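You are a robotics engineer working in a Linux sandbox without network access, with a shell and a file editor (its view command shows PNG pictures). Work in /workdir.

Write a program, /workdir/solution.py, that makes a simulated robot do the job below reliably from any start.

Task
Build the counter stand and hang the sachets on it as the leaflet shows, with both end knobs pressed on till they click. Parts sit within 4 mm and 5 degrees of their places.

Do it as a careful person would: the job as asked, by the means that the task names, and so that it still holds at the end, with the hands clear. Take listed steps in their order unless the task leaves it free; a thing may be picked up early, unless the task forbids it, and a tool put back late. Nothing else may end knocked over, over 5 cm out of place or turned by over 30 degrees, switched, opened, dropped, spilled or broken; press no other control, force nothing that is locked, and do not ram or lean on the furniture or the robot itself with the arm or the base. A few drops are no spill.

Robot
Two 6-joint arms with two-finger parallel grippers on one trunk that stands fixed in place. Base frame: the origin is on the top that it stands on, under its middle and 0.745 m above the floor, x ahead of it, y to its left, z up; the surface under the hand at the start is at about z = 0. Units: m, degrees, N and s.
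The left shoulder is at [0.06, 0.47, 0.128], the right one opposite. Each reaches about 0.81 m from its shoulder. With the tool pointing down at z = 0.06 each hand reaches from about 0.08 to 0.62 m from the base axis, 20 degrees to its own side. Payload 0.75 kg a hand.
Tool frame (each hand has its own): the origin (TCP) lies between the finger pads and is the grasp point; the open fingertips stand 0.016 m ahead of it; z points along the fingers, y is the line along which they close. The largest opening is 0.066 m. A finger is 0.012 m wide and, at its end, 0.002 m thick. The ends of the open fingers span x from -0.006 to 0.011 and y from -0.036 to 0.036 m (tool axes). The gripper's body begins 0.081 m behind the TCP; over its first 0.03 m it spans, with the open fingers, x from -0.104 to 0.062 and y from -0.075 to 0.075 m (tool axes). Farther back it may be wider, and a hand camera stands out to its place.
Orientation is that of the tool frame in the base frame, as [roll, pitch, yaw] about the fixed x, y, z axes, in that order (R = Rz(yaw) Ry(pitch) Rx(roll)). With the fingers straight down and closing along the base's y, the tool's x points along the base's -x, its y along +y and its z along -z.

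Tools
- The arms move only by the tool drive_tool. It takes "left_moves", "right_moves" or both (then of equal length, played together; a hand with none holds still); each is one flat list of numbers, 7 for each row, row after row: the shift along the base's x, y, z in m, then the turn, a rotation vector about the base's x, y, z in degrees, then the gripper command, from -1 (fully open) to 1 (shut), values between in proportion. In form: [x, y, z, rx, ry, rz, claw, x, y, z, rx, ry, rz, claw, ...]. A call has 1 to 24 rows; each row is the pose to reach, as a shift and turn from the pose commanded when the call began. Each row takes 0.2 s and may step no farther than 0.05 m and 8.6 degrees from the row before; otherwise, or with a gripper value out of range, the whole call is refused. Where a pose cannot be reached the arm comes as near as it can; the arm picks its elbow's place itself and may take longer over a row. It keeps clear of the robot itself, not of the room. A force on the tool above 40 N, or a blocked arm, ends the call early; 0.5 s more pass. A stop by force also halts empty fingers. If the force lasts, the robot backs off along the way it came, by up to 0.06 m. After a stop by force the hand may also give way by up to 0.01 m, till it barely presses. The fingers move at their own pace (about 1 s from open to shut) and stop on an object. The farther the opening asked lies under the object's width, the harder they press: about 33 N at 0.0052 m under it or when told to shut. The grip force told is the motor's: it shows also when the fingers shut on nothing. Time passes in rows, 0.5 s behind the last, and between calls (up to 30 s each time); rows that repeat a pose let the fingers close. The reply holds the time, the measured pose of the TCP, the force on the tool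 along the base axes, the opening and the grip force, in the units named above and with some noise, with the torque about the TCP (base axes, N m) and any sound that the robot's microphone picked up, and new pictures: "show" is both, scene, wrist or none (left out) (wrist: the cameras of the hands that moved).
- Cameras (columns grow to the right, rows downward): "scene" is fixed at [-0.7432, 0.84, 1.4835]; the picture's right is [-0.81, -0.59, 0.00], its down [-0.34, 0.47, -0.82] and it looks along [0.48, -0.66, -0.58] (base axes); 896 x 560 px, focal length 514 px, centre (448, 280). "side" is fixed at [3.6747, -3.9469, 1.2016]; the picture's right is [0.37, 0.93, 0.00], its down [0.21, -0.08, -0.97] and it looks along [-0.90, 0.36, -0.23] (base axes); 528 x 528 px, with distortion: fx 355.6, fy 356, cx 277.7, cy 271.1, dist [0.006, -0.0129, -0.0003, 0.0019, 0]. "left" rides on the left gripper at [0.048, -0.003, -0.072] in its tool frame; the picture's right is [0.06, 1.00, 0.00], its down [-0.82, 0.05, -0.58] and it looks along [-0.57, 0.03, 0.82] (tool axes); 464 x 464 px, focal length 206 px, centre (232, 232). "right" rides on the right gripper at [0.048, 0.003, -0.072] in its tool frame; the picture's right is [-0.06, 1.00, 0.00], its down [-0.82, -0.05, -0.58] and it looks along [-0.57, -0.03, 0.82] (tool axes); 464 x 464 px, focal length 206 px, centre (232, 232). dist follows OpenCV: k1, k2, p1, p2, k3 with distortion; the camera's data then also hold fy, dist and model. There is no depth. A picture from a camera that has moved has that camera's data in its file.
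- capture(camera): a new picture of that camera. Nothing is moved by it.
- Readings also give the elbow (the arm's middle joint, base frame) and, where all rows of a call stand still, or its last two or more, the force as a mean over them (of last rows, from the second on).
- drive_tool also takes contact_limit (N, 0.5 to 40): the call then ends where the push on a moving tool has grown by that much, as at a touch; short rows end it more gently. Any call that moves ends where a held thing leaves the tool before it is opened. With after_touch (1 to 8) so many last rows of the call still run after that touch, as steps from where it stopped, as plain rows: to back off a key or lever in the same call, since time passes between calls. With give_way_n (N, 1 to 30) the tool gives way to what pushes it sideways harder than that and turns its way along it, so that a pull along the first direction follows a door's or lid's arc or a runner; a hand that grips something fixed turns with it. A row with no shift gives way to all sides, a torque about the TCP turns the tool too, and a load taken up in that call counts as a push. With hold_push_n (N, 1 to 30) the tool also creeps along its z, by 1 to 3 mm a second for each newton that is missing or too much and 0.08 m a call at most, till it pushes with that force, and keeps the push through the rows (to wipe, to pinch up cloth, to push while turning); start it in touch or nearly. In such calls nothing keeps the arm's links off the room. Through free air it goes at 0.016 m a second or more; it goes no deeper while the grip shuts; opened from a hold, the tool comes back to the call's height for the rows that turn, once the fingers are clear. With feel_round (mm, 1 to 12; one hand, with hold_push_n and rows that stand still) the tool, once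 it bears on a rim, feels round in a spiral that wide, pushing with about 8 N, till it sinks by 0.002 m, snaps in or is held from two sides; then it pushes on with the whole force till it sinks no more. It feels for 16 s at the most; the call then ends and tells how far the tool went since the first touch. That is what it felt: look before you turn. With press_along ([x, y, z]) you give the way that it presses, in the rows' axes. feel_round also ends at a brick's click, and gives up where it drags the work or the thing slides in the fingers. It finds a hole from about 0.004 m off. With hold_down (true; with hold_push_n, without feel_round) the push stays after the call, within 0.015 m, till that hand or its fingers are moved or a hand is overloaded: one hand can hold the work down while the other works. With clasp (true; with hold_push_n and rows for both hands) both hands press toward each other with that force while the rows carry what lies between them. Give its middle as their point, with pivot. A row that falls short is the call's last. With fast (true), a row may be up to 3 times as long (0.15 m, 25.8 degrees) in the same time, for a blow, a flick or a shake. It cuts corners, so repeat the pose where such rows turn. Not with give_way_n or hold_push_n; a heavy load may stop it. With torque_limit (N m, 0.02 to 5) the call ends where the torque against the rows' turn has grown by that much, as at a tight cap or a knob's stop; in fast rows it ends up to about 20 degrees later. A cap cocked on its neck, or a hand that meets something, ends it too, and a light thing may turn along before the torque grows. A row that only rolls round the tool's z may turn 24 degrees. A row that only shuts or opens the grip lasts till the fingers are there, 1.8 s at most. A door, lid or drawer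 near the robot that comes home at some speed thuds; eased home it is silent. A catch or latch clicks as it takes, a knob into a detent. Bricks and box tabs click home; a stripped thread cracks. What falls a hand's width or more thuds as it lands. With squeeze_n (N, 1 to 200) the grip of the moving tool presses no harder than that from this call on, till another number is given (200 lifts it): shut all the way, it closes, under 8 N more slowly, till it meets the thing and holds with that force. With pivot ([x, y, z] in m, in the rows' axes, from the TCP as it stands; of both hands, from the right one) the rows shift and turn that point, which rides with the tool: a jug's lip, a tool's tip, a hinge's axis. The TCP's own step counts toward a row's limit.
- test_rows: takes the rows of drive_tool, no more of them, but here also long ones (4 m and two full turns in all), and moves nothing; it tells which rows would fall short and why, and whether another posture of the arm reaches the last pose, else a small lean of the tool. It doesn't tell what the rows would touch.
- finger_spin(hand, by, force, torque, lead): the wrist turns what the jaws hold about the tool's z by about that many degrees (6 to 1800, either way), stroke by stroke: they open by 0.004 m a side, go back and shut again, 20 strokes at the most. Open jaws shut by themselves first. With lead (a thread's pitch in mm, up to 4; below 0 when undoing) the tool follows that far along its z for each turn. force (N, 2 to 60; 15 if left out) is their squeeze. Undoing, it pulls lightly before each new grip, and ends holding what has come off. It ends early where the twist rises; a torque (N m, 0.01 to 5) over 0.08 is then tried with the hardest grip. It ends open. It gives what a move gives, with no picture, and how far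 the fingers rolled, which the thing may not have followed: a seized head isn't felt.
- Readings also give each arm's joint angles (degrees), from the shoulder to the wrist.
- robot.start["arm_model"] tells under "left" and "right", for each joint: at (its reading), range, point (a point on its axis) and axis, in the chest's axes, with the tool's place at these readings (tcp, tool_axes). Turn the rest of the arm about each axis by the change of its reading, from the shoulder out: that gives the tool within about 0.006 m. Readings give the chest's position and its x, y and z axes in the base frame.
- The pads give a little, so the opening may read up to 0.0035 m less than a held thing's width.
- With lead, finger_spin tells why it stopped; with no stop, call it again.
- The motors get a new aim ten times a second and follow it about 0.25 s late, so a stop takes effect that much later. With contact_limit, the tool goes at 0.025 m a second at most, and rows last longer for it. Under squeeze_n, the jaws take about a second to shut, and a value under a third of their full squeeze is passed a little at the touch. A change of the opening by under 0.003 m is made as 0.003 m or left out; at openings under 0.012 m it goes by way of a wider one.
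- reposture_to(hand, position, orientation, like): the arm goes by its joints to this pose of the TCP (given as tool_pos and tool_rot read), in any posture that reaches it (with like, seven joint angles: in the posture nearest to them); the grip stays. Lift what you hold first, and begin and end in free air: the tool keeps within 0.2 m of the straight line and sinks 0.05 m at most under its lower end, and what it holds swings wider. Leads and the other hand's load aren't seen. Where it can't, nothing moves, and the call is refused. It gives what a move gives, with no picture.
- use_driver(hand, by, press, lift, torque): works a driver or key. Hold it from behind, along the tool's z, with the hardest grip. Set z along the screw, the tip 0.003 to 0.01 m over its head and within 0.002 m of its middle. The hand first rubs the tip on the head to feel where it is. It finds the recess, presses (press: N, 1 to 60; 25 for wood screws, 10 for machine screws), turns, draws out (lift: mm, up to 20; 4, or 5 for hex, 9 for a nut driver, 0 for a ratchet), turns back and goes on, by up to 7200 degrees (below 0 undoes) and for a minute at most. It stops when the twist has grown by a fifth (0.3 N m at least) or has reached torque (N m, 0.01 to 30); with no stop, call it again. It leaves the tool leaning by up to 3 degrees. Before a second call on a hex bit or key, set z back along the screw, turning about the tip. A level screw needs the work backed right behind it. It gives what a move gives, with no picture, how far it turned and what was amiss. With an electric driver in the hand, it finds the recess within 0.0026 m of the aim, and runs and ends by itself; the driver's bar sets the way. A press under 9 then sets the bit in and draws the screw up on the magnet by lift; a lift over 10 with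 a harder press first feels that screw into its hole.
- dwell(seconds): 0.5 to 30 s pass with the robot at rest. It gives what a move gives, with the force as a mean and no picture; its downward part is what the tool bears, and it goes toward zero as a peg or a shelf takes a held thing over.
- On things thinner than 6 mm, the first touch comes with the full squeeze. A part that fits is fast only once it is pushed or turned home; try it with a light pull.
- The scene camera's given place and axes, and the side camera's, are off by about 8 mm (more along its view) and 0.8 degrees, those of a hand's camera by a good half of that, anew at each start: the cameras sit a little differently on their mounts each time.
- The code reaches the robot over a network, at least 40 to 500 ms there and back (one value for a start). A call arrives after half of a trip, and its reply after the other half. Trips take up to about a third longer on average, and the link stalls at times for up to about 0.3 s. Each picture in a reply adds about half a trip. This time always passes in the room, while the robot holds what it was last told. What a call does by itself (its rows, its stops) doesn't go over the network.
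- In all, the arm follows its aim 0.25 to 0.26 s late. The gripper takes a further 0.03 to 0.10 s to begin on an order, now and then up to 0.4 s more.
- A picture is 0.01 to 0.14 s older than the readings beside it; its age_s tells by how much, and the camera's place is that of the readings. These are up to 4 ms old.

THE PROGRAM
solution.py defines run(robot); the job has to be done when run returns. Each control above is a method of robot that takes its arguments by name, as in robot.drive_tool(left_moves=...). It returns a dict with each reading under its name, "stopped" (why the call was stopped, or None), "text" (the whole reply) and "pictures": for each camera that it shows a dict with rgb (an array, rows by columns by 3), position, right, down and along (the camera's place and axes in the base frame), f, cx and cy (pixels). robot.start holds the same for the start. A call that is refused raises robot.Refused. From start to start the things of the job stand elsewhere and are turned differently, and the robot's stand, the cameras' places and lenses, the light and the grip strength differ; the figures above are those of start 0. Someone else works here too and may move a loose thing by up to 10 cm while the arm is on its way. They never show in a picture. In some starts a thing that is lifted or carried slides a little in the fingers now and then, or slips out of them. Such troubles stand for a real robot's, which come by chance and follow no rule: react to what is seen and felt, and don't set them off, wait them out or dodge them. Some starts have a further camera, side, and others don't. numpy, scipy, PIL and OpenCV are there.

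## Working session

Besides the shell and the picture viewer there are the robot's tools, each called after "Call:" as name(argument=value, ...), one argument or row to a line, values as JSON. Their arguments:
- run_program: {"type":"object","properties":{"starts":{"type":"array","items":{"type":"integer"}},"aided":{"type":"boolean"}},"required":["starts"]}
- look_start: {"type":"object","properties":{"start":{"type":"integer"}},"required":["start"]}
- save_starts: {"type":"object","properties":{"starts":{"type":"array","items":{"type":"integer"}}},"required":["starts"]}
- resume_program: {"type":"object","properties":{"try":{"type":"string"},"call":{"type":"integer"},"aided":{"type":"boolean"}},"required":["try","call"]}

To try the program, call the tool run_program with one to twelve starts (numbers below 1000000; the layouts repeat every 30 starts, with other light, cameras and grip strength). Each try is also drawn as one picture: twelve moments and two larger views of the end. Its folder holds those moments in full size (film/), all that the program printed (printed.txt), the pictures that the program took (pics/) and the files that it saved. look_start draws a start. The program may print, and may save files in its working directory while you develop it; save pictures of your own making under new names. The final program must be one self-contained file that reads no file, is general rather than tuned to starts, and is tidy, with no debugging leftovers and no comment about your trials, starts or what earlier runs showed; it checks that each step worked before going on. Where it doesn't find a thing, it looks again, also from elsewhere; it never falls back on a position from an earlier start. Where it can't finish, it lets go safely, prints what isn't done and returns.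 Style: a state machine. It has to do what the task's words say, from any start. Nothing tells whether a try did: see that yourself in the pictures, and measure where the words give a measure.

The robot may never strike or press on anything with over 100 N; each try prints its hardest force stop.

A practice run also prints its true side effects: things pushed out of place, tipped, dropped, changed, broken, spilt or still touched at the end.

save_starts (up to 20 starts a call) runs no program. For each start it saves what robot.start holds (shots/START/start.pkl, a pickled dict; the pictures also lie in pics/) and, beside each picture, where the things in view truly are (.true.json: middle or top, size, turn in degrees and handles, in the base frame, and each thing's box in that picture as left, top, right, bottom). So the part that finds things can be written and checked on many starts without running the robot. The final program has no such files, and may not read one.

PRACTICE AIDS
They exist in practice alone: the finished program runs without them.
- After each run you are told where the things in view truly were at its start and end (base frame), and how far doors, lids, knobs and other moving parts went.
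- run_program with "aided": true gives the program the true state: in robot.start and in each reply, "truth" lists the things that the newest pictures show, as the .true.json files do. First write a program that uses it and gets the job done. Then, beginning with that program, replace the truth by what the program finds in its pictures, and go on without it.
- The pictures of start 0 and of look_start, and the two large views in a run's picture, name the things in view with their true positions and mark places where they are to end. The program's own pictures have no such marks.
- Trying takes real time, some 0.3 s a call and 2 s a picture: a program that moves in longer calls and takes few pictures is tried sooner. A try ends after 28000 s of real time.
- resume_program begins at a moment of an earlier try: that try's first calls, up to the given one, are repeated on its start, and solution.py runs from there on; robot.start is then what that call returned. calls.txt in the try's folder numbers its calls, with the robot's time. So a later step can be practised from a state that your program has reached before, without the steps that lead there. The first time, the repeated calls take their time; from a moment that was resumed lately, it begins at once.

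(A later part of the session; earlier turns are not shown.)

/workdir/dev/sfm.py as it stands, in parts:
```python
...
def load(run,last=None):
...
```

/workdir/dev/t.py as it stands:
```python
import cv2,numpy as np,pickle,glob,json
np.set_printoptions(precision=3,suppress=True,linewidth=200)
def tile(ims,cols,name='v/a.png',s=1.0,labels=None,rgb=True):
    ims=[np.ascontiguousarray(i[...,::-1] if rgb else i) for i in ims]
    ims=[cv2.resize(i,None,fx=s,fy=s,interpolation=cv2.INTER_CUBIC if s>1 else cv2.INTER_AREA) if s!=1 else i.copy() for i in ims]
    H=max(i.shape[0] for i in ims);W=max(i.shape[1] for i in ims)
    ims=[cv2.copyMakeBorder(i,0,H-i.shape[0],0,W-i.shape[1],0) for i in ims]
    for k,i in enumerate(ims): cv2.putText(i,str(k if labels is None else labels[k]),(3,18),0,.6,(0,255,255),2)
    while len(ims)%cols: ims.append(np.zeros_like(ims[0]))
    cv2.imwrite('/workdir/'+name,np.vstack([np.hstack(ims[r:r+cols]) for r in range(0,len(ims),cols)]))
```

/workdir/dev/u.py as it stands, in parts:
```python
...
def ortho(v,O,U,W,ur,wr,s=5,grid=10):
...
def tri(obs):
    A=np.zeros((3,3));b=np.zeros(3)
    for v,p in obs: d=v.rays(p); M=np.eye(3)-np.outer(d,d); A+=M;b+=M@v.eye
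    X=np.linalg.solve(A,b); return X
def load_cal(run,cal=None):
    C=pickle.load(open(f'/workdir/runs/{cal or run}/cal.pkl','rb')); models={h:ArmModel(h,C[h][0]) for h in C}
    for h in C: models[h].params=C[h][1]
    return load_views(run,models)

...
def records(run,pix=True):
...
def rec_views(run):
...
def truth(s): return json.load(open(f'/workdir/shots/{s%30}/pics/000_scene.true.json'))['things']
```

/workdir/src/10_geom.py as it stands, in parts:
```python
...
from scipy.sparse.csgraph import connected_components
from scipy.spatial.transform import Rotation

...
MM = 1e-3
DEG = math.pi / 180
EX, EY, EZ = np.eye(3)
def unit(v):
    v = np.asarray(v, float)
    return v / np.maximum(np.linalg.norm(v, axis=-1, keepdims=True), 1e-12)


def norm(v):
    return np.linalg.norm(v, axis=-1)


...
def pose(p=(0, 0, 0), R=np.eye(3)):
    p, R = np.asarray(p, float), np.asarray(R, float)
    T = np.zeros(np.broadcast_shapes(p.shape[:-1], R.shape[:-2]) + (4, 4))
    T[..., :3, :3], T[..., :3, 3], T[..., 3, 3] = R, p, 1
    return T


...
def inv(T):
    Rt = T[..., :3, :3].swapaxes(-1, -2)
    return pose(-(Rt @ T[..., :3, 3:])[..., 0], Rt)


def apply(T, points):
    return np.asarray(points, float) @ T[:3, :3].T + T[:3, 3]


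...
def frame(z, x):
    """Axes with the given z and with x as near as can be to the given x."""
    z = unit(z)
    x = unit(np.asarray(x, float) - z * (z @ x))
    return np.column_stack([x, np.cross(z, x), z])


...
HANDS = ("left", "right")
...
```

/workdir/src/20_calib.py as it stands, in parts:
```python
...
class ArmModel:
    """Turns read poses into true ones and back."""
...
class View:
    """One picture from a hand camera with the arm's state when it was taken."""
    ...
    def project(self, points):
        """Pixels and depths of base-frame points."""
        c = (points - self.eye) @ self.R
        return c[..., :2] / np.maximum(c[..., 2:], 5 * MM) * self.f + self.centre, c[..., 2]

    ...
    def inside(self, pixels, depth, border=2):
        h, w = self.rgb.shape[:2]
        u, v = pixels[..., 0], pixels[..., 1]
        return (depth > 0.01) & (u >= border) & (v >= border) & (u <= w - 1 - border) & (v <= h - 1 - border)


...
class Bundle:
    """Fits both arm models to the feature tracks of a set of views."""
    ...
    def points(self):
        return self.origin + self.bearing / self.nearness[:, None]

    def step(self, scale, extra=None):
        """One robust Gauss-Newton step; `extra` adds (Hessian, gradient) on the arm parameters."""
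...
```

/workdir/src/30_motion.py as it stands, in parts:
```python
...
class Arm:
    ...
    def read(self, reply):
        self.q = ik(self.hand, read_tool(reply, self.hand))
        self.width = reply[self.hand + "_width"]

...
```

Call:
run_program(
  starts=[20,21,22,23,24,25,26,27,28,29,32],
)

```text
start 20: the program ran to its end; ended at 53 s after 16 calls; force stops 0; side effects: none; picture: runs/011_start20/film.png
truly, at the start (base frame, m): stand foot middle [0.437, -0.124, 0.016], turned -177.0 degrees; post middle [0.311, 0.109, 0.076], turned -26.0 degrees; post middle [0.269, -0.311, 0.076], turned -100.0 degrees; peg rail middle [0.421, 0.25, 0.015], turned -90.0 degrees; hazelnut sachet middle [0.25, 0.384, 0.053], turned -74.0 degrees; pistachio sachet middle [0.27, -0.155, 0.009], turned -15.0 degrees; chickpea sachet middle [0.331, 0.358, 0.053], turned -90.0 degrees; raisin sachet middle [0.292, -0.477, 0.053], turned 18.0 degrees; post middle [0.256, 0.184, 0.076], turned -103.0 degrees; post middle [0.281, -0.4, 0.076], turned 179.0 degrees; peg rail middle [0.427, -0.362, 0.015], turned -91.0 degrees; raisin sachet middle [0.331, 0.286, 0.053], turned -90.0 degrees; chickpea sachet middle [0.337, -0.397, 0.053], turned -91.0 degrees; pistachio sachet middle [0.338, -0.221, 0.053], turned -3.0 degrees; hazelnut sachet middle [0.245, 0.113, 0.053], turned -175.0 degrees; header sign middle [0.494, -0.363, 0.039], turned -91.0 degrees
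truly, at the end (base frame, m): stand foot middle [0.437, -0.124, 0.016], turned -177.0 degrees; post middle [0.311, 0.109, 0.076], turned -26.0 degrees; post middle [0.269, -0.311, 0.076], turned -100.0 degrees; peg rail middle [0.421, 0.25, 0.015], turned -90.0 degrees; hazelnut sachet middle [0.25, 0.384, 0.053], turned -74.0 degrees; pistachio sachet middle [0.27, -0.155, 0.009], turned -15.0 degrees; chickpea sachet middle [0.331, 0.358, 0.053], turned -90.0 degrees; raisin sachet middle [0.292, -0.477, 0.053], turned 18.0 degrees; post middle [0.256, 0.184, 0.076], turned -103.0 degrees; post middle [0.281, -0.4, 0.076], turned 179.0 degrees; peg rail middle [0.427, -0.362, 0.015], turned -91.0 degrees; raisin sachet middle [0.331, 0.286, 0.053], turned -90.0 degrees; chickpea sachet middle [0.337, -0.397, 0.053], turned -91.0 degrees; pistachio sachet middle [0.338, -0.221, 0.053], turned -3.0 degrees; hazelnut sachet middle [0.245, 0.113, 0.053], turned -175.0 degrees; header sign middle [0.494, -0.363, 0.039], turned -91.0 degrees

start 21: the program ran to its end; ended at 44 s after 16 calls; force stops 0; side effects: none; picture: runs/011_start21/film.png
truly, at the start (base frame, m): stand foot middle [0.342, -0.012, 0.016], turned -153.0 degrees; post middle [0.291, 0.226, 0.076], turned -85.0 degrees; post middle [0.265, -0.25, 0.076], turned -149.0 degrees; peg rail middle [0.421, 0.3, 0.015], turned -90.0 degrees; hazelnut sachet middle [0.331, 0.264, 0.053], turned -90.0 degrees; pistachio sachet middle [0.265, -0.199, 0.053], turned 176.0 degrees; chickpea sachet middle [0.208, 0.493, 0.009], turned 29.0 degrees; raisin sachet middle [0.302, -0.349, 0.053], turned -51.0 degrees; post middle [0.219, 0.064, 0.017], turned 24.0 degrees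; post middle [0.162, -0.305, 0.015], turned -91.0 degrees; peg rail middle [0.428, -0.31, 0.015], turned -91.0 degrees; raisin sachet middle [0.308, 0.431, 0.053], turned 37.0 degrees; chickpea sachet middle [0.243, -0.43, 0.053], turned 95.0 degrees; pistachio sachet middle [0.341, -0.2, 0.053], turned -91.0 degrees; hazelnut sachet middle [0.331, 0.192, 0.053], turned -90.0 degrees; header sign middle [0.496, -0.311, 0.039], turned -91.0 degrees
truly, at the end (base frame, m): stand foot middle [0.342, -0.012, 0.016], turned -153.0 degrees; post middle [0.291, 0.226, 0.076], turned -85.0 degrees; post middle [0.265, -0.25, 0.076], turned -149.0 degrees; peg rail middle [0.421, 0.3, 0.015], turned -90.0 degrees; hazelnut sachet middle [0.331, 0.264, 0.053], turned -90.0 degrees; pistachio sachet middle [0.265, -0.199, 0.053], turned 176.0 degrees; chickpea sachet middle [0.208, 0.493, 0.009], turned 29.0 degrees; raisin sachet middle [0.302, -0.349, 0.053], turned -51.0 degrees; post middle [0.219, 0.064, 0.017], turned 24.0 degrees; post middle [0.162, -0.305, 0.015], turned -91.0 degrees; peg rail middle [0.428, -0.31, 0.015], turned -91.0 degrees; raisin sachet middle [0.308, 0.431, 0.053], turned 37.0 degrees; chickpea sachet middle [0.243, -0.43, 0.053], turned 95.0 degrees; pistachio sachet middle [0.341, -0.2, 0.053], turned -91.0 degrees; hazelnut sachet middle [0.331, 0.192, 0.053], turned -90.0 degrees; header sign middle [0.496, -0.311, 0.039], turned -91.0 degrees

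start 22: the program ran to its end; ended at 53 s after 16 calls; force stops 0; side effects: none; picture: runs/011_start22/film.png
truly, at the start (base frame, m): stand foot middle [0.383, -0.116, 0.016], turned -20.0 degrees; post middle [0.261, 0.11, 0.076], turned -90.0 degrees; post middle [0.261, -0.32, 0.076], turned -90.0 degrees; peg rail middle [0.421, 0.2, 0.015], turned -90.0 degrees; hazelnut sachet middle [0.331, 0.164, 0.053], turned -90.0 degrees; pistachio sachet middle [0.331, -0.374, 0.053], turned -90.0 degrees; chickpea sachet middle [0.331, 0.308, 0.053], turned -90.0 degrees; raisin sachet middle [0.265, -0.536, 0.053], turned 136.0 degrees; post middle [0.261, 0.18, 0.076], turned -90.0 degrees; post middle [0.216, -0.177, 0.015], turned -20.0 degrees; peg rail middle [0.42, -0.41, 0.015], turned -90.0 degrees; raisin sachet middle [0.276, 0.341, 0.053], turned -100.0 degrees; chickpea sachet middle [0.341, -0.492, 0.053], turned -174.0 degrees; pistachio sachet middle [0.276, -0.414, 0.053], turned 137.0 degrees; hazelnut sachet middle [0.214, -0.002, 0.009], turned 151.0 degrees; header sign middle [0.488, -0.41, 0.039], turned -90.0 degrees
truly, at the end (base frame, m): stand foot middle [0.383, -0.116, 0.016], turned -20.0 degrees; post middle [0.261, 0.11, 0.076], turned -90.0 degrees; post middle [0.261, -0.32, 0.076], turned -90.0 degrees; peg rail middle [0.421, 0.2, 0.015], turned -90.0 degrees; hazelnut sachet middle [0.331, 0.164, 0.053], turned -90.0 degrees; pistachio sachet middle [0.331, -0.374, 0.053], turned -90.0 degrees; chickpea sachet middle [0.331, 0.308, 0.053], turned -90.0 degrees; raisin sachet middle [0.265, -0.536, 0.053], turned 136.0 degrees; post middle [0.261, 0.18, 0.076], turned -90.0 degrees; post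 middle [0.216, -0.177, 0.015], turned -20.0 degrees; peg rail middle [0.42, -0.41, 0.015], turned -90.0 degrees; raisin sachet middle [0.276, 0.341, 0.053], turned -100.0 degrees; chickpea sachet middle [0.341, -0.492, 0.053], turned -174.0 degrees; pistachio sachet middle [0.276, -0.414, 0.053], turned 137.0 degrees; hazelnut sachet middle [0.214, -0.002, 0.009], turned 151.0 degrees; header sign middle [0.488, -0.41, 0.039], turned -90.0 degrees

start 23: the program ran to its end; ended at 50 s after 16 calls; force stops 0; side effects: none; picture: runs/011_start23/film.png
truly, at the start (base frame, m): stand foot middle [0.357, -0.09, 0.016], turned -173.0 degrees; post middle [0.288, 0.101, 0.076], turned 160.0 degrees; post middle [0.252, -0.302, 0.076], turned 70.0 degrees; peg rail middle [0.433, 0.191, 0.015], turned 82.0 degrees; hazelnut sachet middle [0.185, 0.157, 0.009], turned 36.0 degrees; pistachio sachet middle [0.332, -0.399, 0.053], turned 6.0 degrees; chickpea sachet middle [0.159, 0.328, 0.009], turned 101.0 degrees; raisin sachet middle [0.331, -0.518, 0.053], turned -90.0 degrees; post middle [0.261, 0.18, 0.076], turned -90.0 degrees; post middle [0.273, -0.508, 0.076], turned 92.0 degrees; peg rail middle [0.42, -0.41, 0.015], turned -90.0 degrees; raisin sachet middle [0.331, 0.236, 0.053], turned -90.0 degrees; chickpea sachet middle [0.301, -0.313, 0.053], turned -95.0 degrees; pistachio sachet middle [0.274, -0.454, 0.053], turned 33.0 degrees; hazelnut sachet middle [0.331, 0.092, 0.053], turned -90.0 degrees; header sign middle [0.495, -0.386, 0.039], turned 88.0 degrees
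truly, at the end (base frame, m): stand foot middle [0.357, -0.09, 0.016], turned -173.0 degrees; post middle [0.288, 0.101, 0.076], turned 160.0 degrees; post middle [0.252, -0.302, 0.076], turned 70.0 degrees; peg rail middle [0.433, 0.191, 0.015], turned 82.0 degrees; hazelnut sachet middle [0.185, 0.157, 0.009], turned 36.0 degrees; pistachio sachet middle [0.332, -0.399, 0.053], turned 6.0 degrees; chickpea sachet middle [0.159, 0.328, 0.009], turned 101.0 degrees; raisin sachet middle [0.331, -0.518, 0.053], turned -90.0 degrees; post middle [0.261, 0.18, 0.076], turned -90.0 degrees; post middle [0.273, -0.508, 0.076], turned 92.0 degrees; peg rail middle [0.42, -0.41, 0.015], turned -90.0 degrees; raisin sachet middle [0.331, 0.236, 0.053], turned -90.0 degrees; chickpea sachet middle [0.301, -0.313, 0.053], turned -95.0 degrees; pistachio sachet middle [0.274, -0.454, 0.053], turned 33.0 degrees; hazelnut sachet middle [0.331, 0.092, 0.053], turned -90.0 degrees; header sign middle [0.495, -0.386, 0.039], turned 88.0 degrees

start 24: the program ran to its end; ended at 45 s after 16 calls; force stops 0; side effects: none; picture: runs/011_start24/film.png
truly, at the start (base frame, m): stand foot middle [0.417, -0.163, 0.016], turned -171.0 degrees; post middle [0.279, 0.084, 0.076], turned -73.0 degrees; post middle [0.16, -0.32, 0.015], turned 92.0 degrees; peg rail middle [0.415, 0.214, 0.015], turned -90.0 degrees; hazelnut sachet middle [0.326, 0.178, 0.053], turned -90.0 degrees; pistachio sachet middle [0.303, -0.378, 0.053], turned 82.0 degrees; chickpea sachet middle [0.318, 0.287, 0.053], turned -111.0 degrees; raisin sachet middle [0.331, -0.518, 0.053], turned -90.0 degrees; post middle [0.148, 0.153, 0.015], turned -88.0 degrees; post middle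 [0.256, -0.525, 0.076], turned 78.0 degrees; peg rail middle [0.42, -0.41, 0.015], turned -90.0 degrees; raisin sachet middle [0.248, 0.35, 0.053], turned -130.0 degrees; chickpea sachet middle [0.357, -0.339, 0.053], turned 85.0 degrees; pistachio sachet middle [0.244, -0.42, 0.053], turned 109.0 degrees; hazelnut sachet middle [0.326, 0.106, 0.053], turned -90.0 degrees; header sign middle [0.488, -0.41, 0.039], turned -90.0 degrees
truly, at the end (base frame, m): stand foot middle [0.417, -0.163, 0.016], turned -171.0 degrees; post middle [0.279, 0.084, 0.076], turned -73.0 degrees; post middle [0.16, -0.32, 0.015], turned 92.0 degrees; peg rail middle [0.415, 0.214, 0.015], turned -90.0 degrees; hazelnut sachet middle [0.326, 0.178, 0.053], turned -90.0 degrees; pistachio sachet middle [0.303, -0.378, 0.053], turned 82.0 degrees; chickpea sachet middle [0.318, 0.287, 0.053], turned -111.0 degrees; raisin sachet middle [0.331, -0.518, 0.053], turned -90.0 degrees; post middle [0.148, 0.153, 0.015], turned -88.0 degrees; post middle [0.256, -0.525, 0.076], turned 78.0 degrees; peg rail middle [0.42, -0.41, 0.015], turned -90.0 degrees; raisin sachet middle [0.248, 0.35, 0.053], turned -130.0 degrees; chickpea sachet middle [0.357, -0.339, 0.053], turned 85.0 degrees; pistachio sachet middle [0.244, -0.42, 0.053], turned 109.0 degrees; hazelnut sachet middle [0.326, 0.106, 0.053], turned -90.0 degrees; header sign middle [0.488, -0.41, 0.039], turned -90.0 degrees

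start 25: the program ran to its end; ended at 51 s after 16 calls; force stops 0; side effects: none; picture: runs/011_start25/film.png
truly, at the start (base frame, m): stand foot middle [0.372, 0.083, 0.016], turned -177.0 degrees; post middle [0.234, 0.295, 0.076], turned 161.0 degrees; post middle [0.152, -0.168, 0.015], turned 87.0 degrees; peg rail middle [0.411, 0.406, 0.015], turned -90.0 degrees; hazelnut sachet middle [0.321, 0.37, 0.053], turned -90.0 degrees; pistachio sachet middle [0.182, -0.292, 0.009], turned 140.0 degrees; chickpea sachet middle [0.232, 0.546, 0.053], turned -168.0 degrees; raisin sachet middle [0.314, -0.278, 0.053], turned 44.0 degrees; post middle [0.277, 0.38, 0.076], turned -95.0 degrees; post middle [0.33, -0.207, 0.076], turned 101.0 degrees; peg rail middle [0.421, -0.202, 0.015], turned -89.0 degrees; raisin sachet middle [0.303, 0.486, 0.053], turned 11.0 degrees; chickpea sachet middle [0.234, -0.323, 0.053], turned 22.0 degrees; pistachio sachet middle [0.33, -0.095, 0.053], turned -89.0 degrees; hazelnut sachet middle [0.321, 0.298, 0.053], turned -90.0 degrees; header sign middle [0.489, -0.201, 0.039], turned -89.0 degrees
truly, at the end (base frame, m): stand foot middle [0.372, 0.083, 0.016], turned -177.0 degrees; post middle [0.234, 0.295, 0.076], turned 161.0 degrees; post middle [0.152, -0.168, 0.015], turned 87.0 degrees; peg rail middle [0.411, 0.406, 0.015], turned -90.0 degrees; hazelnut sachet middle [0.321, 0.37, 0.053], turned -90.0 degrees; pistachio sachet middle [0.182, -0.292, 0.009], turned 140.0 degrees; chickpea sachet middle [0.232, 0.546, 0.053], turned -168.0 degrees; raisin sachet middle [0.314, -0.278, 0.053], turned 44.0 degrees; post middle [0.277, 0.38, 0.076], turned -95.0 degrees; post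 middle [0.33, -0.207, 0.076], turned 101.0 degrees; peg rail middle [0.421, -0.202, 0.015], turned -89.0 degrees; raisin sachet middle [0.303, 0.486, 0.053], turned 11.0 degrees; chickpea sachet middle [0.234, -0.323, 0.053], turned 22.0 degrees; pistachio sachet middle [0.33, -0.095, 0.053], turned -89.0 degrees; hazelnut sachet middle [0.321, 0.298, 0.053], turned -90.0 degrees; header sign middle [0.489, -0.201, 0.039], turned -89.0 degrees

start 26: the program ran to its end; ended at 53 s after 16 calls; force stops 0; side effects: none; picture: runs/011_start26/film.png
truly, at the start (base frame, m): stand foot middle [0.338, 0.001, 0.016], turned 20.0 degrees; post middle [0.236, 0.176, 0.076], turned -30.0 degrees; post middle [0.3, -0.339, 0.076], turned -45.0 degrees; peg rail middle [0.44, 0.29, 0.015], turned 98.0 degrees; hazelnut sachet middle [0.331, 0.264, 0.053], turned -90.0 degrees; pistachio sachet middle [0.337, -0.258, 0.053], turned -89.0 degrees; chickpea sachet middle [0.345, 0.46, 0.05], turned 82.0 degrees; raisin sachet middle [0.293, -0.403, 0.053], turned -177.0 degrees; post middle [0.261, 0.232, 0.076], turned 144.0 degrees; post middle [0.243, -0.288, 0.076], turned 173.0 degrees; peg rail middle [0.427, -0.294, 0.015], turned -89.0 degrees; raisin sachet middle [0.331, 0.336, 0.053], turned -90.0 degrees; chickpea sachet middle [0.185, -0.34, 0.009], turned 43.0 degrees; pistachio sachet middle [0.336, -0.186, 0.053], turned -89.0 degrees; hazelnut sachet middle [0.331, 0.192, 0.053], turned -90.0 degrees; header sign middle [0.494, -0.293, 0.039], turned -89.0 degrees
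truly, at the end (base frame, m): stand foot middle [0.338, 0.001, 0.016], turned 20.0 degrees; post middle [0.236, 0.176, 0.076], turned -30.0 degrees; post middle [0.3, -0.339, 0.076], turned -45.0 degrees; peg rail middle [0.44, 0.29, 0.015], turned 98.0 degrees; hazelnut sachet middle [0.331, 0.264, 0.053], turned -90.0 degrees; pistachio sachet middle [0.337, -0.258, 0.053], turned -89.0 degrees; chickpea sachet middle [0.345, 0.46, 0.05], turned 82.0 degrees; raisin sachet middle [0.293, -0.403, 0.053], turned -177.0 degrees; post middle [0.261, 0.232, 0.076], turned 144.0 degrees; post middle [0.243, -0.288, 0.076], turned 173.0 degrees; peg rail middle [0.427, -0.294, 0.015], turned -89.0 degrees; raisin sachet middle [0.331, 0.336, 0.053], turned -90.0 degrees; chickpea sachet middle [0.185, -0.34, 0.009], turned 43.0 degrees; pistachio sachet middle [0.336, -0.186, 0.053], turned -89.0 degrees; hazelnut sachet middle [0.331, 0.192, 0.053], turned -90.0 degrees; header sign middle [0.494, -0.293, 0.039], turned -89.0 degrees

start 27: the program ran to its end; ended at 49 s after 16 calls; force stops 0; side effects: none; picture: runs/011_start27/film.png
truly, at the start (base frame, m): stand foot middle [0.352, 0.017, 0.016], turned -23.0 degrees; post middle [0.272, 0.219, 0.076], turned 153.0 degrees; post middle [0.153, -0.169, 0.015], turned -92.0 degrees; peg rail middle [0.412, 0.419, 0.015], turned -86.0 degrees; hazelnut sachet middle [0.369, 0.221, 0.053], turned -88.0 degrees; pistachio sachet middle [0.331, -0.224, 0.053], turned -90.0 degrees; chickpea sachet middle [0.429, 0.254, 0.053], turned -25.0 degrees; raisin sachet middle [0.29, -0.306, 0.053], turned 69.0 degrees; post middle [0.261, 0.33, 0.076], turned -90.0 degrees; post middle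 [0.261, -0.24, 0.076], turned -90.0 degrees; peg rail middle [0.42, -0.26, 0.015], turned -90.0 degrees; raisin sachet middle [0.226, 0.569, 0.009], turned 4.0 degrees; chickpea sachet middle [0.271, -0.379, 0.053], turned 69.0 degrees; pistachio sachet middle [0.331, -0.152, 0.053], turned -90.0 degrees; hazelnut sachet middle [0.322, 0.561, 0.009], turned -179.0 degrees; header sign middle [0.488, -0.26, 0.039], turned -90.0 degrees
truly, at the end (base frame, m): stand foot middle [0.352, 0.017, 0.016], turned -23.0 degrees; post middle [0.272, 0.219, 0.076], turned 153.0 degrees; post middle [0.153, -0.169, 0.015], turned -92.0 degrees; peg rail middle [0.412, 0.419, 0.015], turned -86.0 degrees; hazelnut sachet middle [0.369, 0.221, 0.053], turned -88.0 degrees; pistachio sachet middle [0.331, -0.224, 0.053], turned -90.0 degrees; chickpea sachet middle [0.429, 0.254, 0.053], turned -25.0 degrees; raisin sachet middle [0.29, -0.306, 0.053], turned 69.0 degrees; post middle [0.261, 0.33, 0.076], turned -90.0 degrees; post middle [0.261, -0.24, 0.076], turned -90.0 degrees; peg rail middle [0.42, -0.26, 0.015], turned -90.0 degrees; raisin sachet middle [0.226, 0.569, 0.009], turned 4.0 degrees; chickpea sachet middle [0.271, -0.379, 0.053], turned 69.0 degrees; pistachio sachet middle [0.331, -0.152, 0.053], turned -90.0 degrees; hazelnut sachet middle [0.322, 0.561, 0.009], turned -179.0 degrees; header sign middle [0.488, -0.26, 0.039], turned -90.0 degrees

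start 28: the program ran to its end; ended at 46 s after 16 calls; force stops 0; side effects: none; picture: runs/011_start28/film.png
truly, at the start (base frame, m): stand foot middle [0.28, -0.089, 0.016], turned 3.0 degrees; post middle [0.103, 0.145, 0.015], turned 88.0 degrees; post middle [0.211, -0.27, 0.076], turned -90.0 degrees; peg rail middle [0.371, 0.25, 0.015], turned -90.0 degrees; hazelnut sachet middle [0.281, 0.214, 0.053], turned -90.0 degrees; pistachio sachet middle [0.23, -0.175, 0.017], turned -40.0 degrees; chickpea sachet middle [0.241, 0.392, 0.053], turned 72.0 degrees; raisin sachet middle [0.29, -0.497, 0.053], turned -5.0 degrees; post middle [0.211, 0.23, 0.076], turned -90.0 degrees; post middle [0.196, -0.359, 0.076], turned -144.0 degrees; peg rail middle [0.37, -0.36, 0.015], turned -90.0 degrees; raisin sachet middle [0.281, 0.286, 0.053], turned -90.0 degrees; chickpea sachet middle [0.251, -0.431, 0.053], turned 102.0 degrees; pistachio sachet middle [0.281, -0.252, 0.053], turned -90.0 degrees; hazelnut sachet middle [0.275, 0.04, 0.009], turned 13.0 degrees; header sign middle [0.438, -0.36, 0.039], turned -90.0 degrees
truly, at the end (base frame, m): stand foot middle [0.28, -0.089, 0.016], turned 3.0 degrees; post middle [0.103, 0.145, 0.015], turned 88.0 degrees; post middle [0.211, -0.27, 0.076], turned -90.0 degrees; peg rail middle [0.371, 0.25, 0.015], turned -90.0 degrees; hazelnut sachet middle [0.281, 0.214, 0.053], turned -90.0 degrees; pistachio sachet middle [0.23, -0.175, 0.017], turned -40.0 degrees; chickpea sachet middle [0.241, 0.392, 0.053], turned 72.0 degrees; raisin sachet middle [0.29, -0.497, 0.053], turned -5.0 degrees; post middle [0.211, 0.23, 0.076], turned -90.0 degrees; post middle [0.196,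 -0.359, 0.076], turned -144.0 degrees; peg rail middle [0.37, -0.36, 0.015], turned -90.0 degrees; raisin sachet middle [0.281, 0.286, 0.053], turned -90.0 degrees; chickpea sachet middle [0.251, -0.431, 0.053], turned 102.0 degrees; pistachio sachet middle [0.281, -0.252, 0.053], turned -90.0 degrees; hazelnut sachet middle [0.275, 0.04, 0.009], turned 13.0 degrees; header sign middle [0.438, -0.36, 0.039], turned -90.0 degrees

start 29: the program ran to its end; ended at 48 s after 16 calls; force stops 0; side effects: none; picture: runs/011_start29/film.png
truly, at the start (base frame, m): stand foot middle [0.255, -0.016, 0.016], turned 2.0 degrees; post middle [0.198, 0.131, 0.076], turned -80.0 degrees; post middle [0.184, -0.236, 0.076], turned -141.0 degrees; peg rail middle [0.362, 0.239, 0.015], turned -83.0 degrees; hazelnut sachet middle [0.207, 0.206, 0.053], turned 180.0 degrees; pistachio sachet middle [0.203, -0.288, 0.053], turned -174.0 degrees; chickpea sachet middle [0.281, 0.358, 0.053], turned -90.0 degrees; raisin sachet middle [0.287, -0.458, 0.053], turned -86.0 degrees; post middle [0.188, 0.384, 0.076], turned -100.0 degrees; post middle [0.193, -0.394, 0.076], turned -37.0 degrees; peg rail middle [0.369, -0.345, 0.015], turned -86.0 degrees; raisin sachet middle [0.281, 0.286, 0.053], turned -90.0 degrees; chickpea sachet middle [0.283, -0.387, 0.053], turned -86.0 degrees; pistachio sachet middle [0.273, -0.243, 0.053], turned -86.0 degrees; hazelnut sachet middle [0.281, 0.142, 0.053], turned -90.0 degrees; header sign middle [0.437, -0.34, 0.039], turned -86.0 degrees
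truly, at the end (base frame, m): stand foot middle [0.255, -0.016, 0.016], turned 2.0 degrees; post middle [0.198, 0.131, 0.076], turned -80.0 degrees; post middle [0.184, -0.236, 0.076], turned -141.0 degrees; peg rail middle [0.362, 0.239, 0.015], turned -83.0 degrees; hazelnut sachet middle [0.207, 0.206, 0.053], turned 180.0 degrees; pistachio sachet middle [0.203, -0.288, 0.053], turned -174.0 degrees; chickpea sachet middle [0.281, 0.358, 0.053], turned -90.0 degrees; raisin sachet middle [0.287, -0.458, 0.053], turned -86.0 degrees; post middle [0.188, 0.384, 0.076], turned -100.0 degrees; post middle [0.193, -0.394, 0.076], turned -37.0 degrees; peg rail middle [0.369, -0.345, 0.015], turned -86.0 degrees; raisin sachet middle [0.281, 0.286, 0.053], turned -90.0 degrees; chickpea sachet middle [0.283, -0.387, 0.053], turned -86.0 degrees; pistachio sachet middle [0.273, -0.243, 0.053], turned -86.0 degrees; hazelnut sachet middle [0.281, 0.142, 0.053], turned -90.0 degrees; header sign middle [0.437, -0.34, 0.039], turned -86.0 degrees

start 32: the program ran to its end; ended at 53 s after 16 calls; force stops 0; side effects: none; picture: runs/011_start32/film.png
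truly, at the start (base frame, m): stand foot middle [0.314, -0.135, 0.016], turned -12.0 degrees; post middle [0.233, 0.074, 0.076], turned -33.0 degrees; post middle [0.259, -0.264, 0.076], turned -115.0 degrees; peg rail middle [0.421, 0.2, 0.015], turned -90.0 degrees; hazelnut sachet middle [0.331, 0.164, 0.053], turned -90.0 degrees; pistachio sachet middle [0.328, -0.349, 0.053], turned -90.0 degrees; chickpea sachet middle [0.335, 0.409, 0.009], turned -180.0 degrees; raisin sachet middle [0.271, -0.405, 0.053], turned -20.0 degrees; post middle [0.261, 0.18, 0.076], turned -90.0 degrees; post middle [0.279, -0.332, 0.076], turned 0.0 degrees; peg rail middle [0.417, -0.384, 0.015], turned -90.0 degrees; raisin sachet middle [0.331, 0.236, 0.053], turned -90.0 degrees; chickpea sachet middle [0.328, -0.421, 0.053], turned -90.0 degrees; pistachio sachet middle [0.327, -0.277, 0.053], turned -90.0 degrees; hazelnut sachet middle [0.316, 0.063, 0.053], turned 130.0 degrees; header sign middle [0.549, -0.287, 0.031], turned -70.0 degrees
truly, at the end (base frame, m): stand foot middle [0.314, -0.135, 0.016], turned -12.0 degrees; post middle [0.233, 0.074, 0.076], turned -33.0 degrees; post middle [0.259, -0.264, 0.076], turned -115.0 degrees; peg rail middle [0.421, 0.2, 0.015], turned -90.0 degrees; hazelnut sachet middle [0.331, 0.164, 0.053], turned -90.0 degrees; pistachio sachet middle [0.328, -0.349, 0.053], turned -90.0 degrees; chickpea sachet middle [0.335, 0.409, 0.009], turned -180.0 degrees; raisin sachet middle [0.271, -0.405, 0.053], turned -20.0 degrees; post middle [0.261, 0.18, 0.076], turned -90.0 degrees; post middle [0.279, -0.332, 0.076], turned 0.0 degrees; peg rail middle [0.417, -0.384, 0.015], turned -90.0 degrees; raisin sachet middle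 [0.331, 0.236, 0.053], turned -90.0 degrees; chickpea sachet middle [0.328, -0.421, 0.053], turned -90.0 degrees; pistachio sachet middle [0.327, -0.277, 0.053], turned -90.0 degrees; hazelnut sachet middle [0.316, 0.063, 0.053], turned 130.0 degrees; header sign middle [0.549, -0.287, 0.031], turned -70.0 degrees
```

```bash
cd /workdir; mkdir -p cache; cat >> dev/u.py <<'E'
def survey(s):
    C=pickle.load(open(f'/workdir/cache/{s}.pkl','rb')); models={h:ArmModel(h,C['mount'][h]) for h in HANDS}
    for h in HANDS: models[h].params=C['params'][h].copy()
    return models,[View(models[h],p,w) for h,p,w in C['pics']],C
LAY=list(range(30))+[32]
E
cat > dev/cache.py <<'E'
exec(open('/workdir/dev/u.py').read())
for run in sorted(glob.glob('runs/00[89]*')+glob.glob('runs/01[01]*'))[int(sys.argv[1])::2]:
    run=run[5:]; s=int(run.split('start')[1]); m,V=rec_views(run); L=records(run)
    notes=[i for i,(n,k,r) in enumerate(L) if n=='note']; V=[v for v in V if v.i+1 in notes]
    b=Bundle(m,V)
    for sc in [30,30,10,10,4,4,2,1,1,.7,.7]: b.step(sc)
    err=np.bincount(b.track,b.error)/np.bincount(b.track)
    pickle.dump(dict(mount={h:m[h].nominal_mount for h in m},params={h:m[h].params for h in m},pics=[(v.hand,L[v.i][2]['pictures'][v.hand],v.width) for v in V],points=b.points(),err=err),open(f'cache/{s}.pkl','wb'))
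    print(s,len(V),b.count,[int((b.error[np.array([v.hand==h for v in V])[b.owner]]<1).sum()) for h in HANDS],np.median(b.error).round(2),end=' | ')
E
python dev/cache.py 0 & python dev/cache.py 1; wait
cat > /tmp/a.py <<'E'
exec(open('/workdir/dev/u.py').read())
ims=[]
for s in range(30):
    m,V,C=survey(s)
    X,Y=np.meshgrid(np.arange(.66,0,-.0035),np.arange(.68,-.68,-.0035),indexing='ij'); P=np.stack([X,Y,X*0+.008],-1); S=[]
    for v in V:
        px,z=v.project(P); ok=v.inside(px,z)&((px[...,1]<180)|(np.abs(px[...,0]-232)<55))&(z<.6)
        im=cv2.remap(v.rgb,px[...,0].astype('f4'),px[...,1].astype('f4'),cv2.INTER_LINEAR).astype('f4'); im[~ok]=np.nan; S.append(im)
    import warnings; warnings.simplefilter('ignore')
    im=np.nan_to_num(np.nanmedian(S,0)).astype('u1').copy()
    for t in truth(s):
        c=(int((.68-t['centre'][1])/.0035),int((.66-t['centre'][0])/.0035))
        if t['name']=='post' and t['tilt']<30: cv2.circle(im,c,4,(255,0,255),-1)
        if 'sachet' in t['name'] and t['tilt']<30: cv2.circle(im,c,3,(0,255,255),-1)
    ims.append(im)
tile(ims,4,'v/a.png')
E
python /tmp/a.py
```

```text
11 24 308 [437, 428] 0.28 | 5 24 249 [445, 262] 0.27 | 8 24 267 [603, 153] 0.27 | 3 24 272 [566, 224] 0.26 | 1 24 315 [678, 240] 0.29 | 13 24 282 [612, 234] 0.25 | 15 24 353 [558, 449] 0.28 | 17 24 252 [443, 247] 0.31 | 19 24 244 [493, 191] 0.32 | 7 24 330 [646, 333] 0.29 | 21 24 229 [592, 83] 0.28 | 23 24 347 [657, 364] 0.31 | 25 24 252 [406, 294] 0.26 | 27 24 348 [699, 306] 0.28 | 29 24 348 [744, 288] 0.28 | 10 24 307 [622, 255] 0.28 | 2 24 202 [474, 85] 0.3 | 6 24 243 [409, 220] 0.3 | 9 24 282 [444, 354] 0.28 | 0 24 323 [645, 296] 0.29 | 12 24 211 [446, 163] 0.32 | 14 24 302 [469, 422] 0.25 | 16 24 286 [538, 312] 0.26 | 18 24 264 [492, 274] 0.27 | 4 24 292 [597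, 277] 0.3 | 20 24 188 [385, 133] 0.28 | 22 24 308 [476, 385] 0.33 | 24 24 306 [509, 310] 0.26 | 26 24 358 [541, 472] 0.28 | 28 24 266 [338, 411] 0.29 | 32 24 313 [444, 386] 0.27 | 
```

View /workdir/v/a.png

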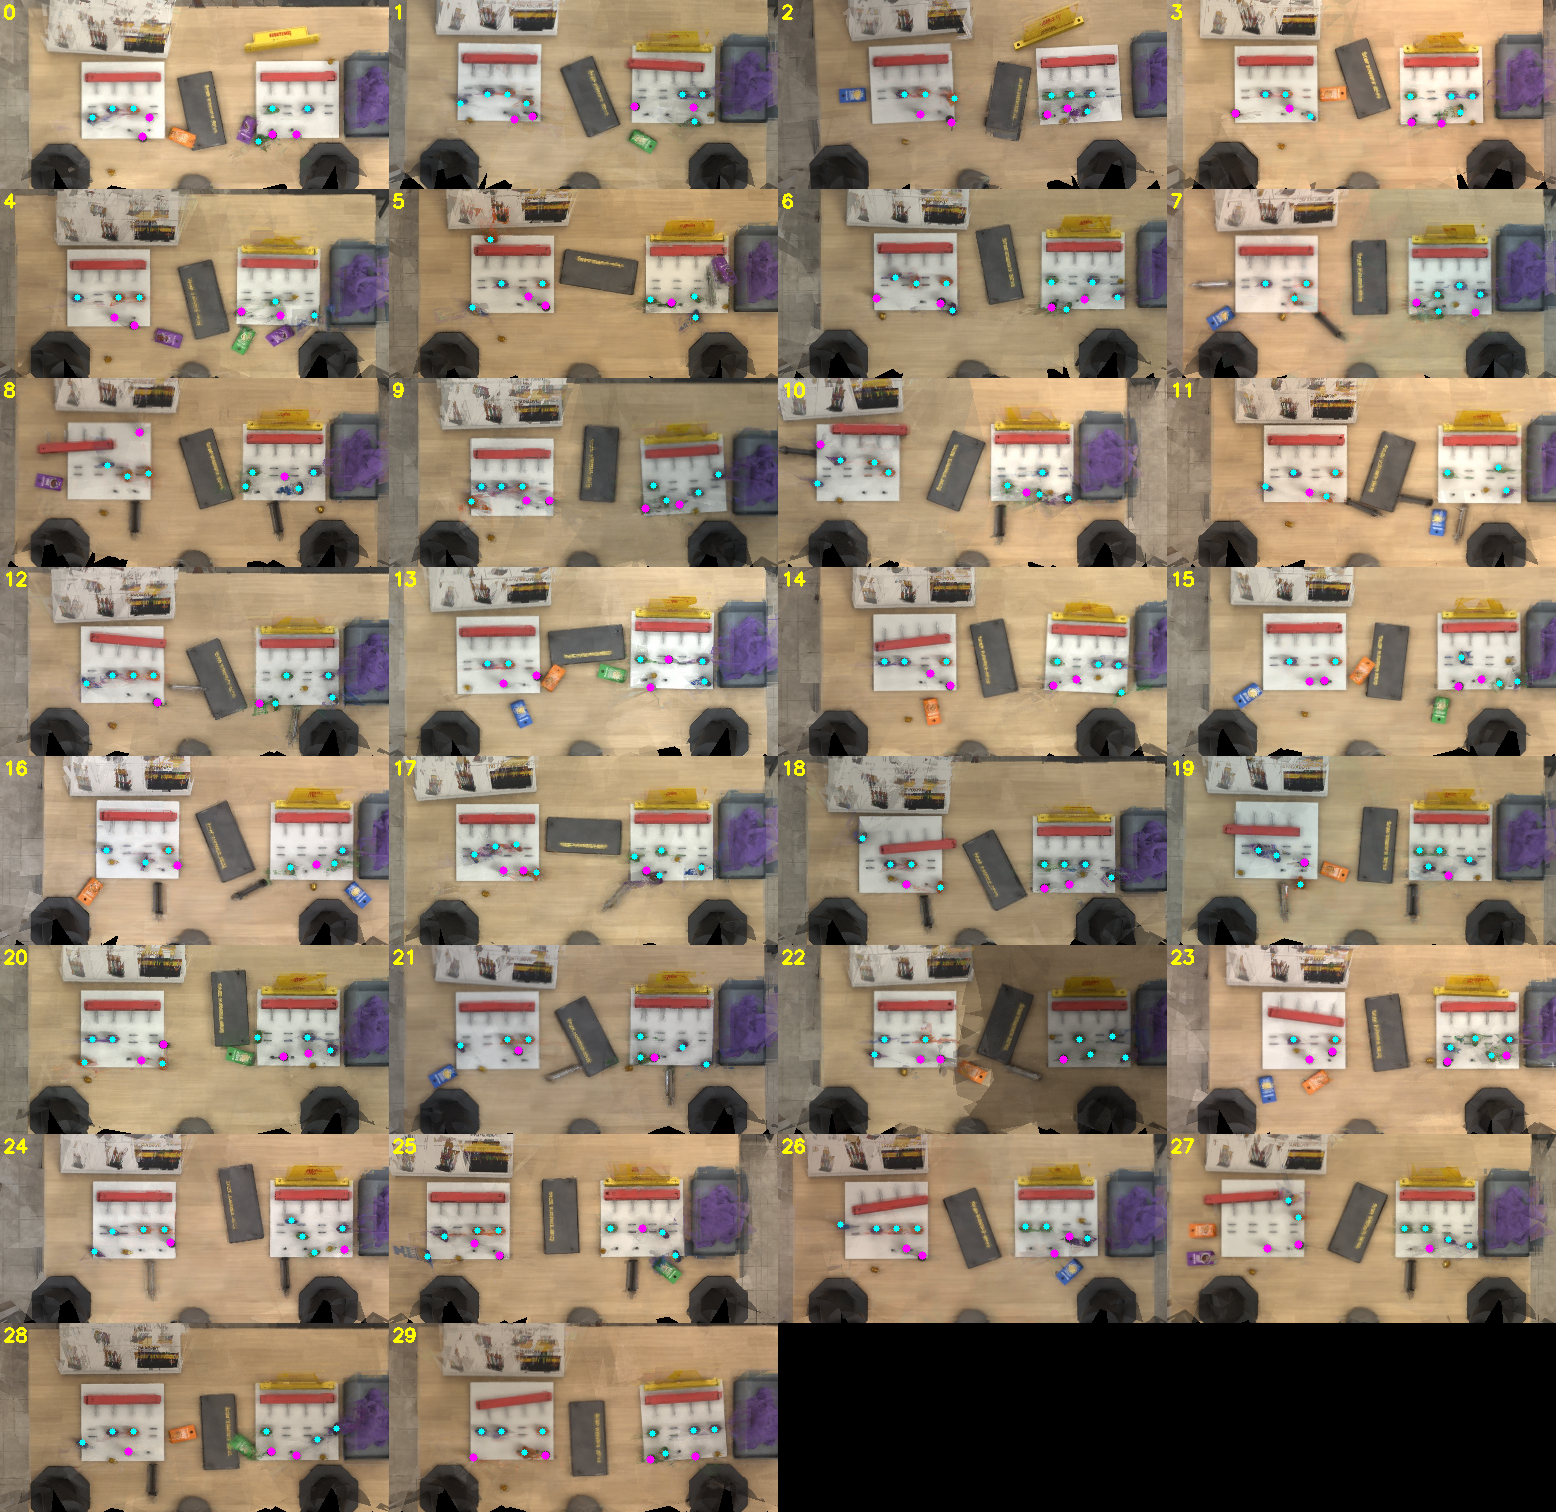

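```bash
cd /workdir
cat > src/40_shapes.py <<'E'
# ----------------------------------------------------------------------------
# Shapes.  Each is a few convex pieces (given in mm): z up, x to the front,
# the origin under the middle of the thing or of its line of pins.
# ----------------------------------------------------------------------------
PIN_Y = 115 * MM
FOOT_TOP, FOOT_PIN_TOP = 12 * MM, 32 * MM
POST_SHOULDER, POST_TOP = 106 * MM, 136 * MM
RAIL_TOP, HEADER_BAR_TOP = 10 * MM, 7 * MM
PEG_YS, PEG_Z, PEG_RADIUS = np.array([-93, -31, 31, 93]) * MM, 5 * MM, 2.25 * MM
PEG_KNEE, PEG_TIP = np.array([50, 0, 5]) * MM, np.array([61, 0, 11]) * MM
SACHET_TOP, SACHET_HOLE_Z, HOLE_RADIUS = 90 * MM, 77.5 * MM, 5.5 * MM
KNOB_TOP = 23 * MM
TRAY_TOP = 8 * MM


def box(xs, ys, zs):
    return np.array(list(itertools.product(xs, ys, zs)), float)


def lathe(*rings, y=0, sides=20):
    """Corners of a turned piece; a ring is (z, radius) or (z, x radius, y radius)."""
    a = (np.arange(sides) + 0.5) * 2 * math.pi / sides
    grow = 2 / (1 + math.cos(math.pi / sides))
    return np.vstack([np.column_stack([grow * ring[1] * np.cos(a), y + grow * ring[-1] * np.sin(a),
                                       np.full(sides, ring[0])]) for ring in rings])


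def rod(a, b, radius):
    a, b = np.asarray(a, float), np.asarray(b, float)
    return a + lathe((0, radius), (norm(b - a), radius), sides=8) @ frame(b - a, EY).T


def hull_planes(corners):
    """Planes (n, d) of a convex piece: n . p + d <= 0 inside."""
    return np.unique(ConvexHull(corners).equations.round(6), axis=0)


def thinned(points, cell):
    return points[np.unique(np.round(points / cell), axis=0, return_index=True)[1]]


Edges = namedtuple("Edges", "point along face other_face out painted")


class Shape:
    """Outline samples for fitting, planes for hiding and a point cloud for keeping clear."""
    SPACING = 3 * MM

    def __init__(self, kind, painted, bare=(), holes=(), symmetry=1):
        self.kind, self.symmetry = kind, symmetry
        self.pieces = [np.asarray(piece) * MM for piece in [*painted, *bare]]
        self.planes = [hull_planes(piece) for piece in self.pieces]
        self.painted_planes = self.planes[:len(painted)]
        self.corners = np.vstack(self.pieces)
        self.middle = (self.corners.min(0) + self.corners.max(0)) / 2
        self.radius = norm(self.corners - self.middle).max()
        samples = [self.piece_edges(i, i < len(painted)) for i in range(len(self.pieces))]
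        samples += [self.rim(np.array(centre) * MM, normal) for centre, normal in holes]
        self.edges = Edges(*(np.concatenate(column) for column in zip(*samples)))
        self.cloud = thinned(np.vstack([self.corners] + [self.skin(piece) for piece in self.pieces]), 3.5 * MM)

    def depth(self, points):
        """About how far points lie outside each piece (below 0: inside)."""
        return np.array([(points @ p[:, :3].T + p[:, 3]).max(-1) for p in self.planes])

    def piece_edges(self, index, painted):
        hull, rows = ConvexHull(self.pieces[index]), []
        for face, (corners, neighbours) in enumerate(zip(hull.simplices, hull.neighbors)):
            for skip, other in enumerate(neighbours):
                n1, n2 = hull.equations[[face, other], :3]
                if other > face and n1 @ n2 < 0.9995:
                    a, b = hull.points[np.delete(corners, skip)]
                    count = max(1, round(norm(b - a) / self.SPACING))
                    rows += [(a + (b - a) * (i + 0.5) / count, unit(b - a), n1, n2, unit(n1 + n2), painted)
                             for i in range(count)]
        edges = Edges(*map(np.array, zip(*rows)))
        free = self.depth(edges.point + 0.4 * MM * edges.out).min(0) > 0.1 * MM
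        return [column[free] for column in edges]

    @staticmethod
    def rim(centre, normal, count=14):
        a = np.arange(count) * 2 * math.pi / count
        radial = np.column_stack([np.cos(a), np.sin(a), 0 * a]) @ frame(normal, EY).T
        face = np.tile(normal, (count, 1))
        return [centre + HOLE_RADIUS * radial, np.cross(face, radial), face, 0 * face, -radial, np.ones(count, bool)]

    @staticmethod
    def skin(piece):
        points = []
        for a, b, c in piece[ConvexHull(piece).simplices]:
            a, b, c = sorted((a, b, c), key=lambda p: -norm(a + b + c - 3 * p))
            u, v = np.meshgrid(np.linspace(0, 1, int(max(norm(b - a), norm(c - a)) / (2.5 * MM)) + 2),
                               np.linspace(0, 1, int(norm(c - b) / (2.5 * MM)) + 2))
            points.append(a + u.reshape(-1, 1) * (b - a + v.reshape(-1, 1) * (c - b)))
        return np.vstack(points)


def pin(low, high, y=0):
    return lathe((low, 4.5), (high - 1.2, 4.5), (high, 3.3), y=y, sides=12)


ROUND = 0       # symmetry of a thing that looks the same however it is turned about its z
FOOT = Shape("foot", [box((-25, 95), (-130, 130), (0, 12))], [pin(12, 32, y) for y in (-115, 115)])
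POST = Shape("post", [lathe((0, 15), (3, 15)), lathe((3, 9), (103, 9)), lathe((103, 15), (106, 15))],
             [pin(106, 136)], symmetry=ROUND)
RAIL = Shape("rail", [box((-15, 15), (-130, 130), (0, 10))],
             [rod(a + (0, y, 0), b + (0, y, 0), 2.25) for y in PEG_YS / MM
              for a, b in ((np.array([15, 0, 5]), PEG_KNEE / MM), (PEG_KNEE / MM, PEG_TIP / MM))],
             [((0, y, z), up * EZ) for y in (-115, 115) for z, up in ((10, 1), (0, -1))])
HEADER = Shape("header", [box((-11, 11), (-130, 130), (0, 7)), box((-2, 2), (-95, 95), (7, 62))],
               holes=[((0, y, z), up * EZ) for y in (-115, 115) for z, up in ((7, 1), (0, -1))])
SACHET = Shape("sachet", [np.vstack([lathe((0, 10, 24), (45, 10, 24)), box((-1.5, 1.5), (-24, 24), [58])]),
                          box((-1.5, 1.5), (-24, 24), (58, 90))],
               holes=[((0, 0, 77.5), side * EX) for side in (1, -1)], symmetry=2)
KNOB = Shape("knob", [lathe((0, 10), (13, 10), (17, 9.1), (20, 7.1), (22, 4.4), (23, 1), sides=16)], symmetry=ROUND)


class Thing:
    """A part of the job and where it is believed to be."""

    def __init__(self, shape, colour, T):
        self.shape, self.colour, self.T = shape, colour, T
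        self.placed = False

    def __str__(self):
        return "%s %s" % (self.colour, self.shape.kind)

    @property
    def middle(self):
        return apply(self.T, self.shape.middle)

    @property
    def upright(self):
        return self.T[2, 2] > math.cos(25 * DEG)

    def planes(self):
        return moved_planes(self.shape.planes, self.T)

    def cloud(self):
        return apply(self.T, self.shape.cloud)


def moved_planes(pieces, T):
    back = inv(T)
    return [planes @ back for planes in pieces]


def pierced(eye, points, pieces, reach=1.0):
    """Which rays from the eye meet a convex piece within `reach` times the way to their points."""
    if not pieces or not len(points):
        return np.zeros(len(points), bool)
    planes, first = np.vstack(pieces), np.cumsum([0] + [len(p) for p in pieces[:-1]])
    slope = (points - eye) @ planes[:, :3].T
    t = -(planes[:, :3] @ eye + planes[:, 3]) / np.where(slope == 0, 1e-12, slope)
    enter = np.maximum.reduceat(np.where(slope < 0, t, 0), first, axis=1)
    leave = np.minimum.reduceat(np.where(slope >= 0, t, reach), first, axis=1)
    return (enter < leave).any(1)


# The hand, in its tool frame.  A finger's sections are (z, half width, thickness).
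FINGER = ((15, 5, 1.5), (0, 8, 5.5), (-20, 16, 14), (-50, 31, 26), (-60, 33, 26), (-77, 22, 26))
HAND_BOXES = (((-22, 22), (-75, 75), (-102, -77)), ((-42, 18), (-24, 24), (-140, -102)),
              ((-120, -42), (-26, 26), (-140, -99)), ((22, 62), (-13, 13), (-97, -76)),
              ((-38, 38), (-38, 38), (-225, -140)))
FINGER_PLANES = [hull_planes(np.vstack([box((-w, w), (0, side * t), [z]) for z, w, t in FINGER]) * MM)
                 for side in (1, -1)]
HAND_PLANES = [hull_planes(box(*extent) * MM) for extent in HAND_BOXES]


def finger_planes(tool, width, margin=2 * MM):
    return [moved_planes([planes - (0, 0, 0, margin)], tool @ pose((0, side * width / 2, 0)))[0]
            for planes, side in zip(FINGER_PLANES, (1, -1))]
E
sed -i 's/^from scipy.spatial.transform import Rotation/from scipy.spatial import ConvexHull, cKDTree\nfrom scipy.spatial.transform import Rotation/' src/10_geom.py
cat > /tmp/a.py <<'E'
import time; t0=time.time()
exec(open('/workdir/dev/u.py').read())
print(time.time()-t0,[(s.kind,len(s.edges.point),len(s.cloud),sum(map(len,s.planes))) for s in (FOOT,POST,RAIL,HEADER,SACHET,KNOB)])
m,V=load_cal('007_start17')
g=lambda im:np.uint8(255*(im/255.)**.7)
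S=np.array([.331,-.274,.008]); ims=[]
for k in (7,11,13,14):
    v=V[k]; e=v.eye-S; U=EY if abs(e[0])>abs(e[1]) else EX; print(k,e)
    ims.append(g(ortho(v,S,U,EZ,(-40,40),(-12,102),4)))
X=tri([(V[15],(250,154)),(V[16],(242,130))]); print(X); X[2]=0
for k in (15,16):
    v=V[k]; d=unit(X+(0,0,.012)-v.eye); U=unit(np.cross(d,EZ)); print(d); ims.append(g(ortho(v,X,U,np.cross(U,d),(-20,20),(-15,35),8,5)))
tile(ims,6,'v/a.png')
E
python /tmp/a.py
```

```text
0.8543293476104736 [('foot', 740, 5780, 58), ('post', 1016, 849, 92), ('rail', 1040, 1912, 86), ('header', 640, 3055, 12), ('sachet', 624, 857, 46), ('knob', 224, 169, 82)]
7 [ 0.043 -0.104  0.153]
11 [-0.063 -0.03   0.159]
13 [-0.128 -0.039  0.189]
14 [-0.098  0.02   0.176]
[0.179 0.345 0.01 ]
[ 0.092 -0.45  -0.888]
[-0.406 -0.469 -0.784]
```

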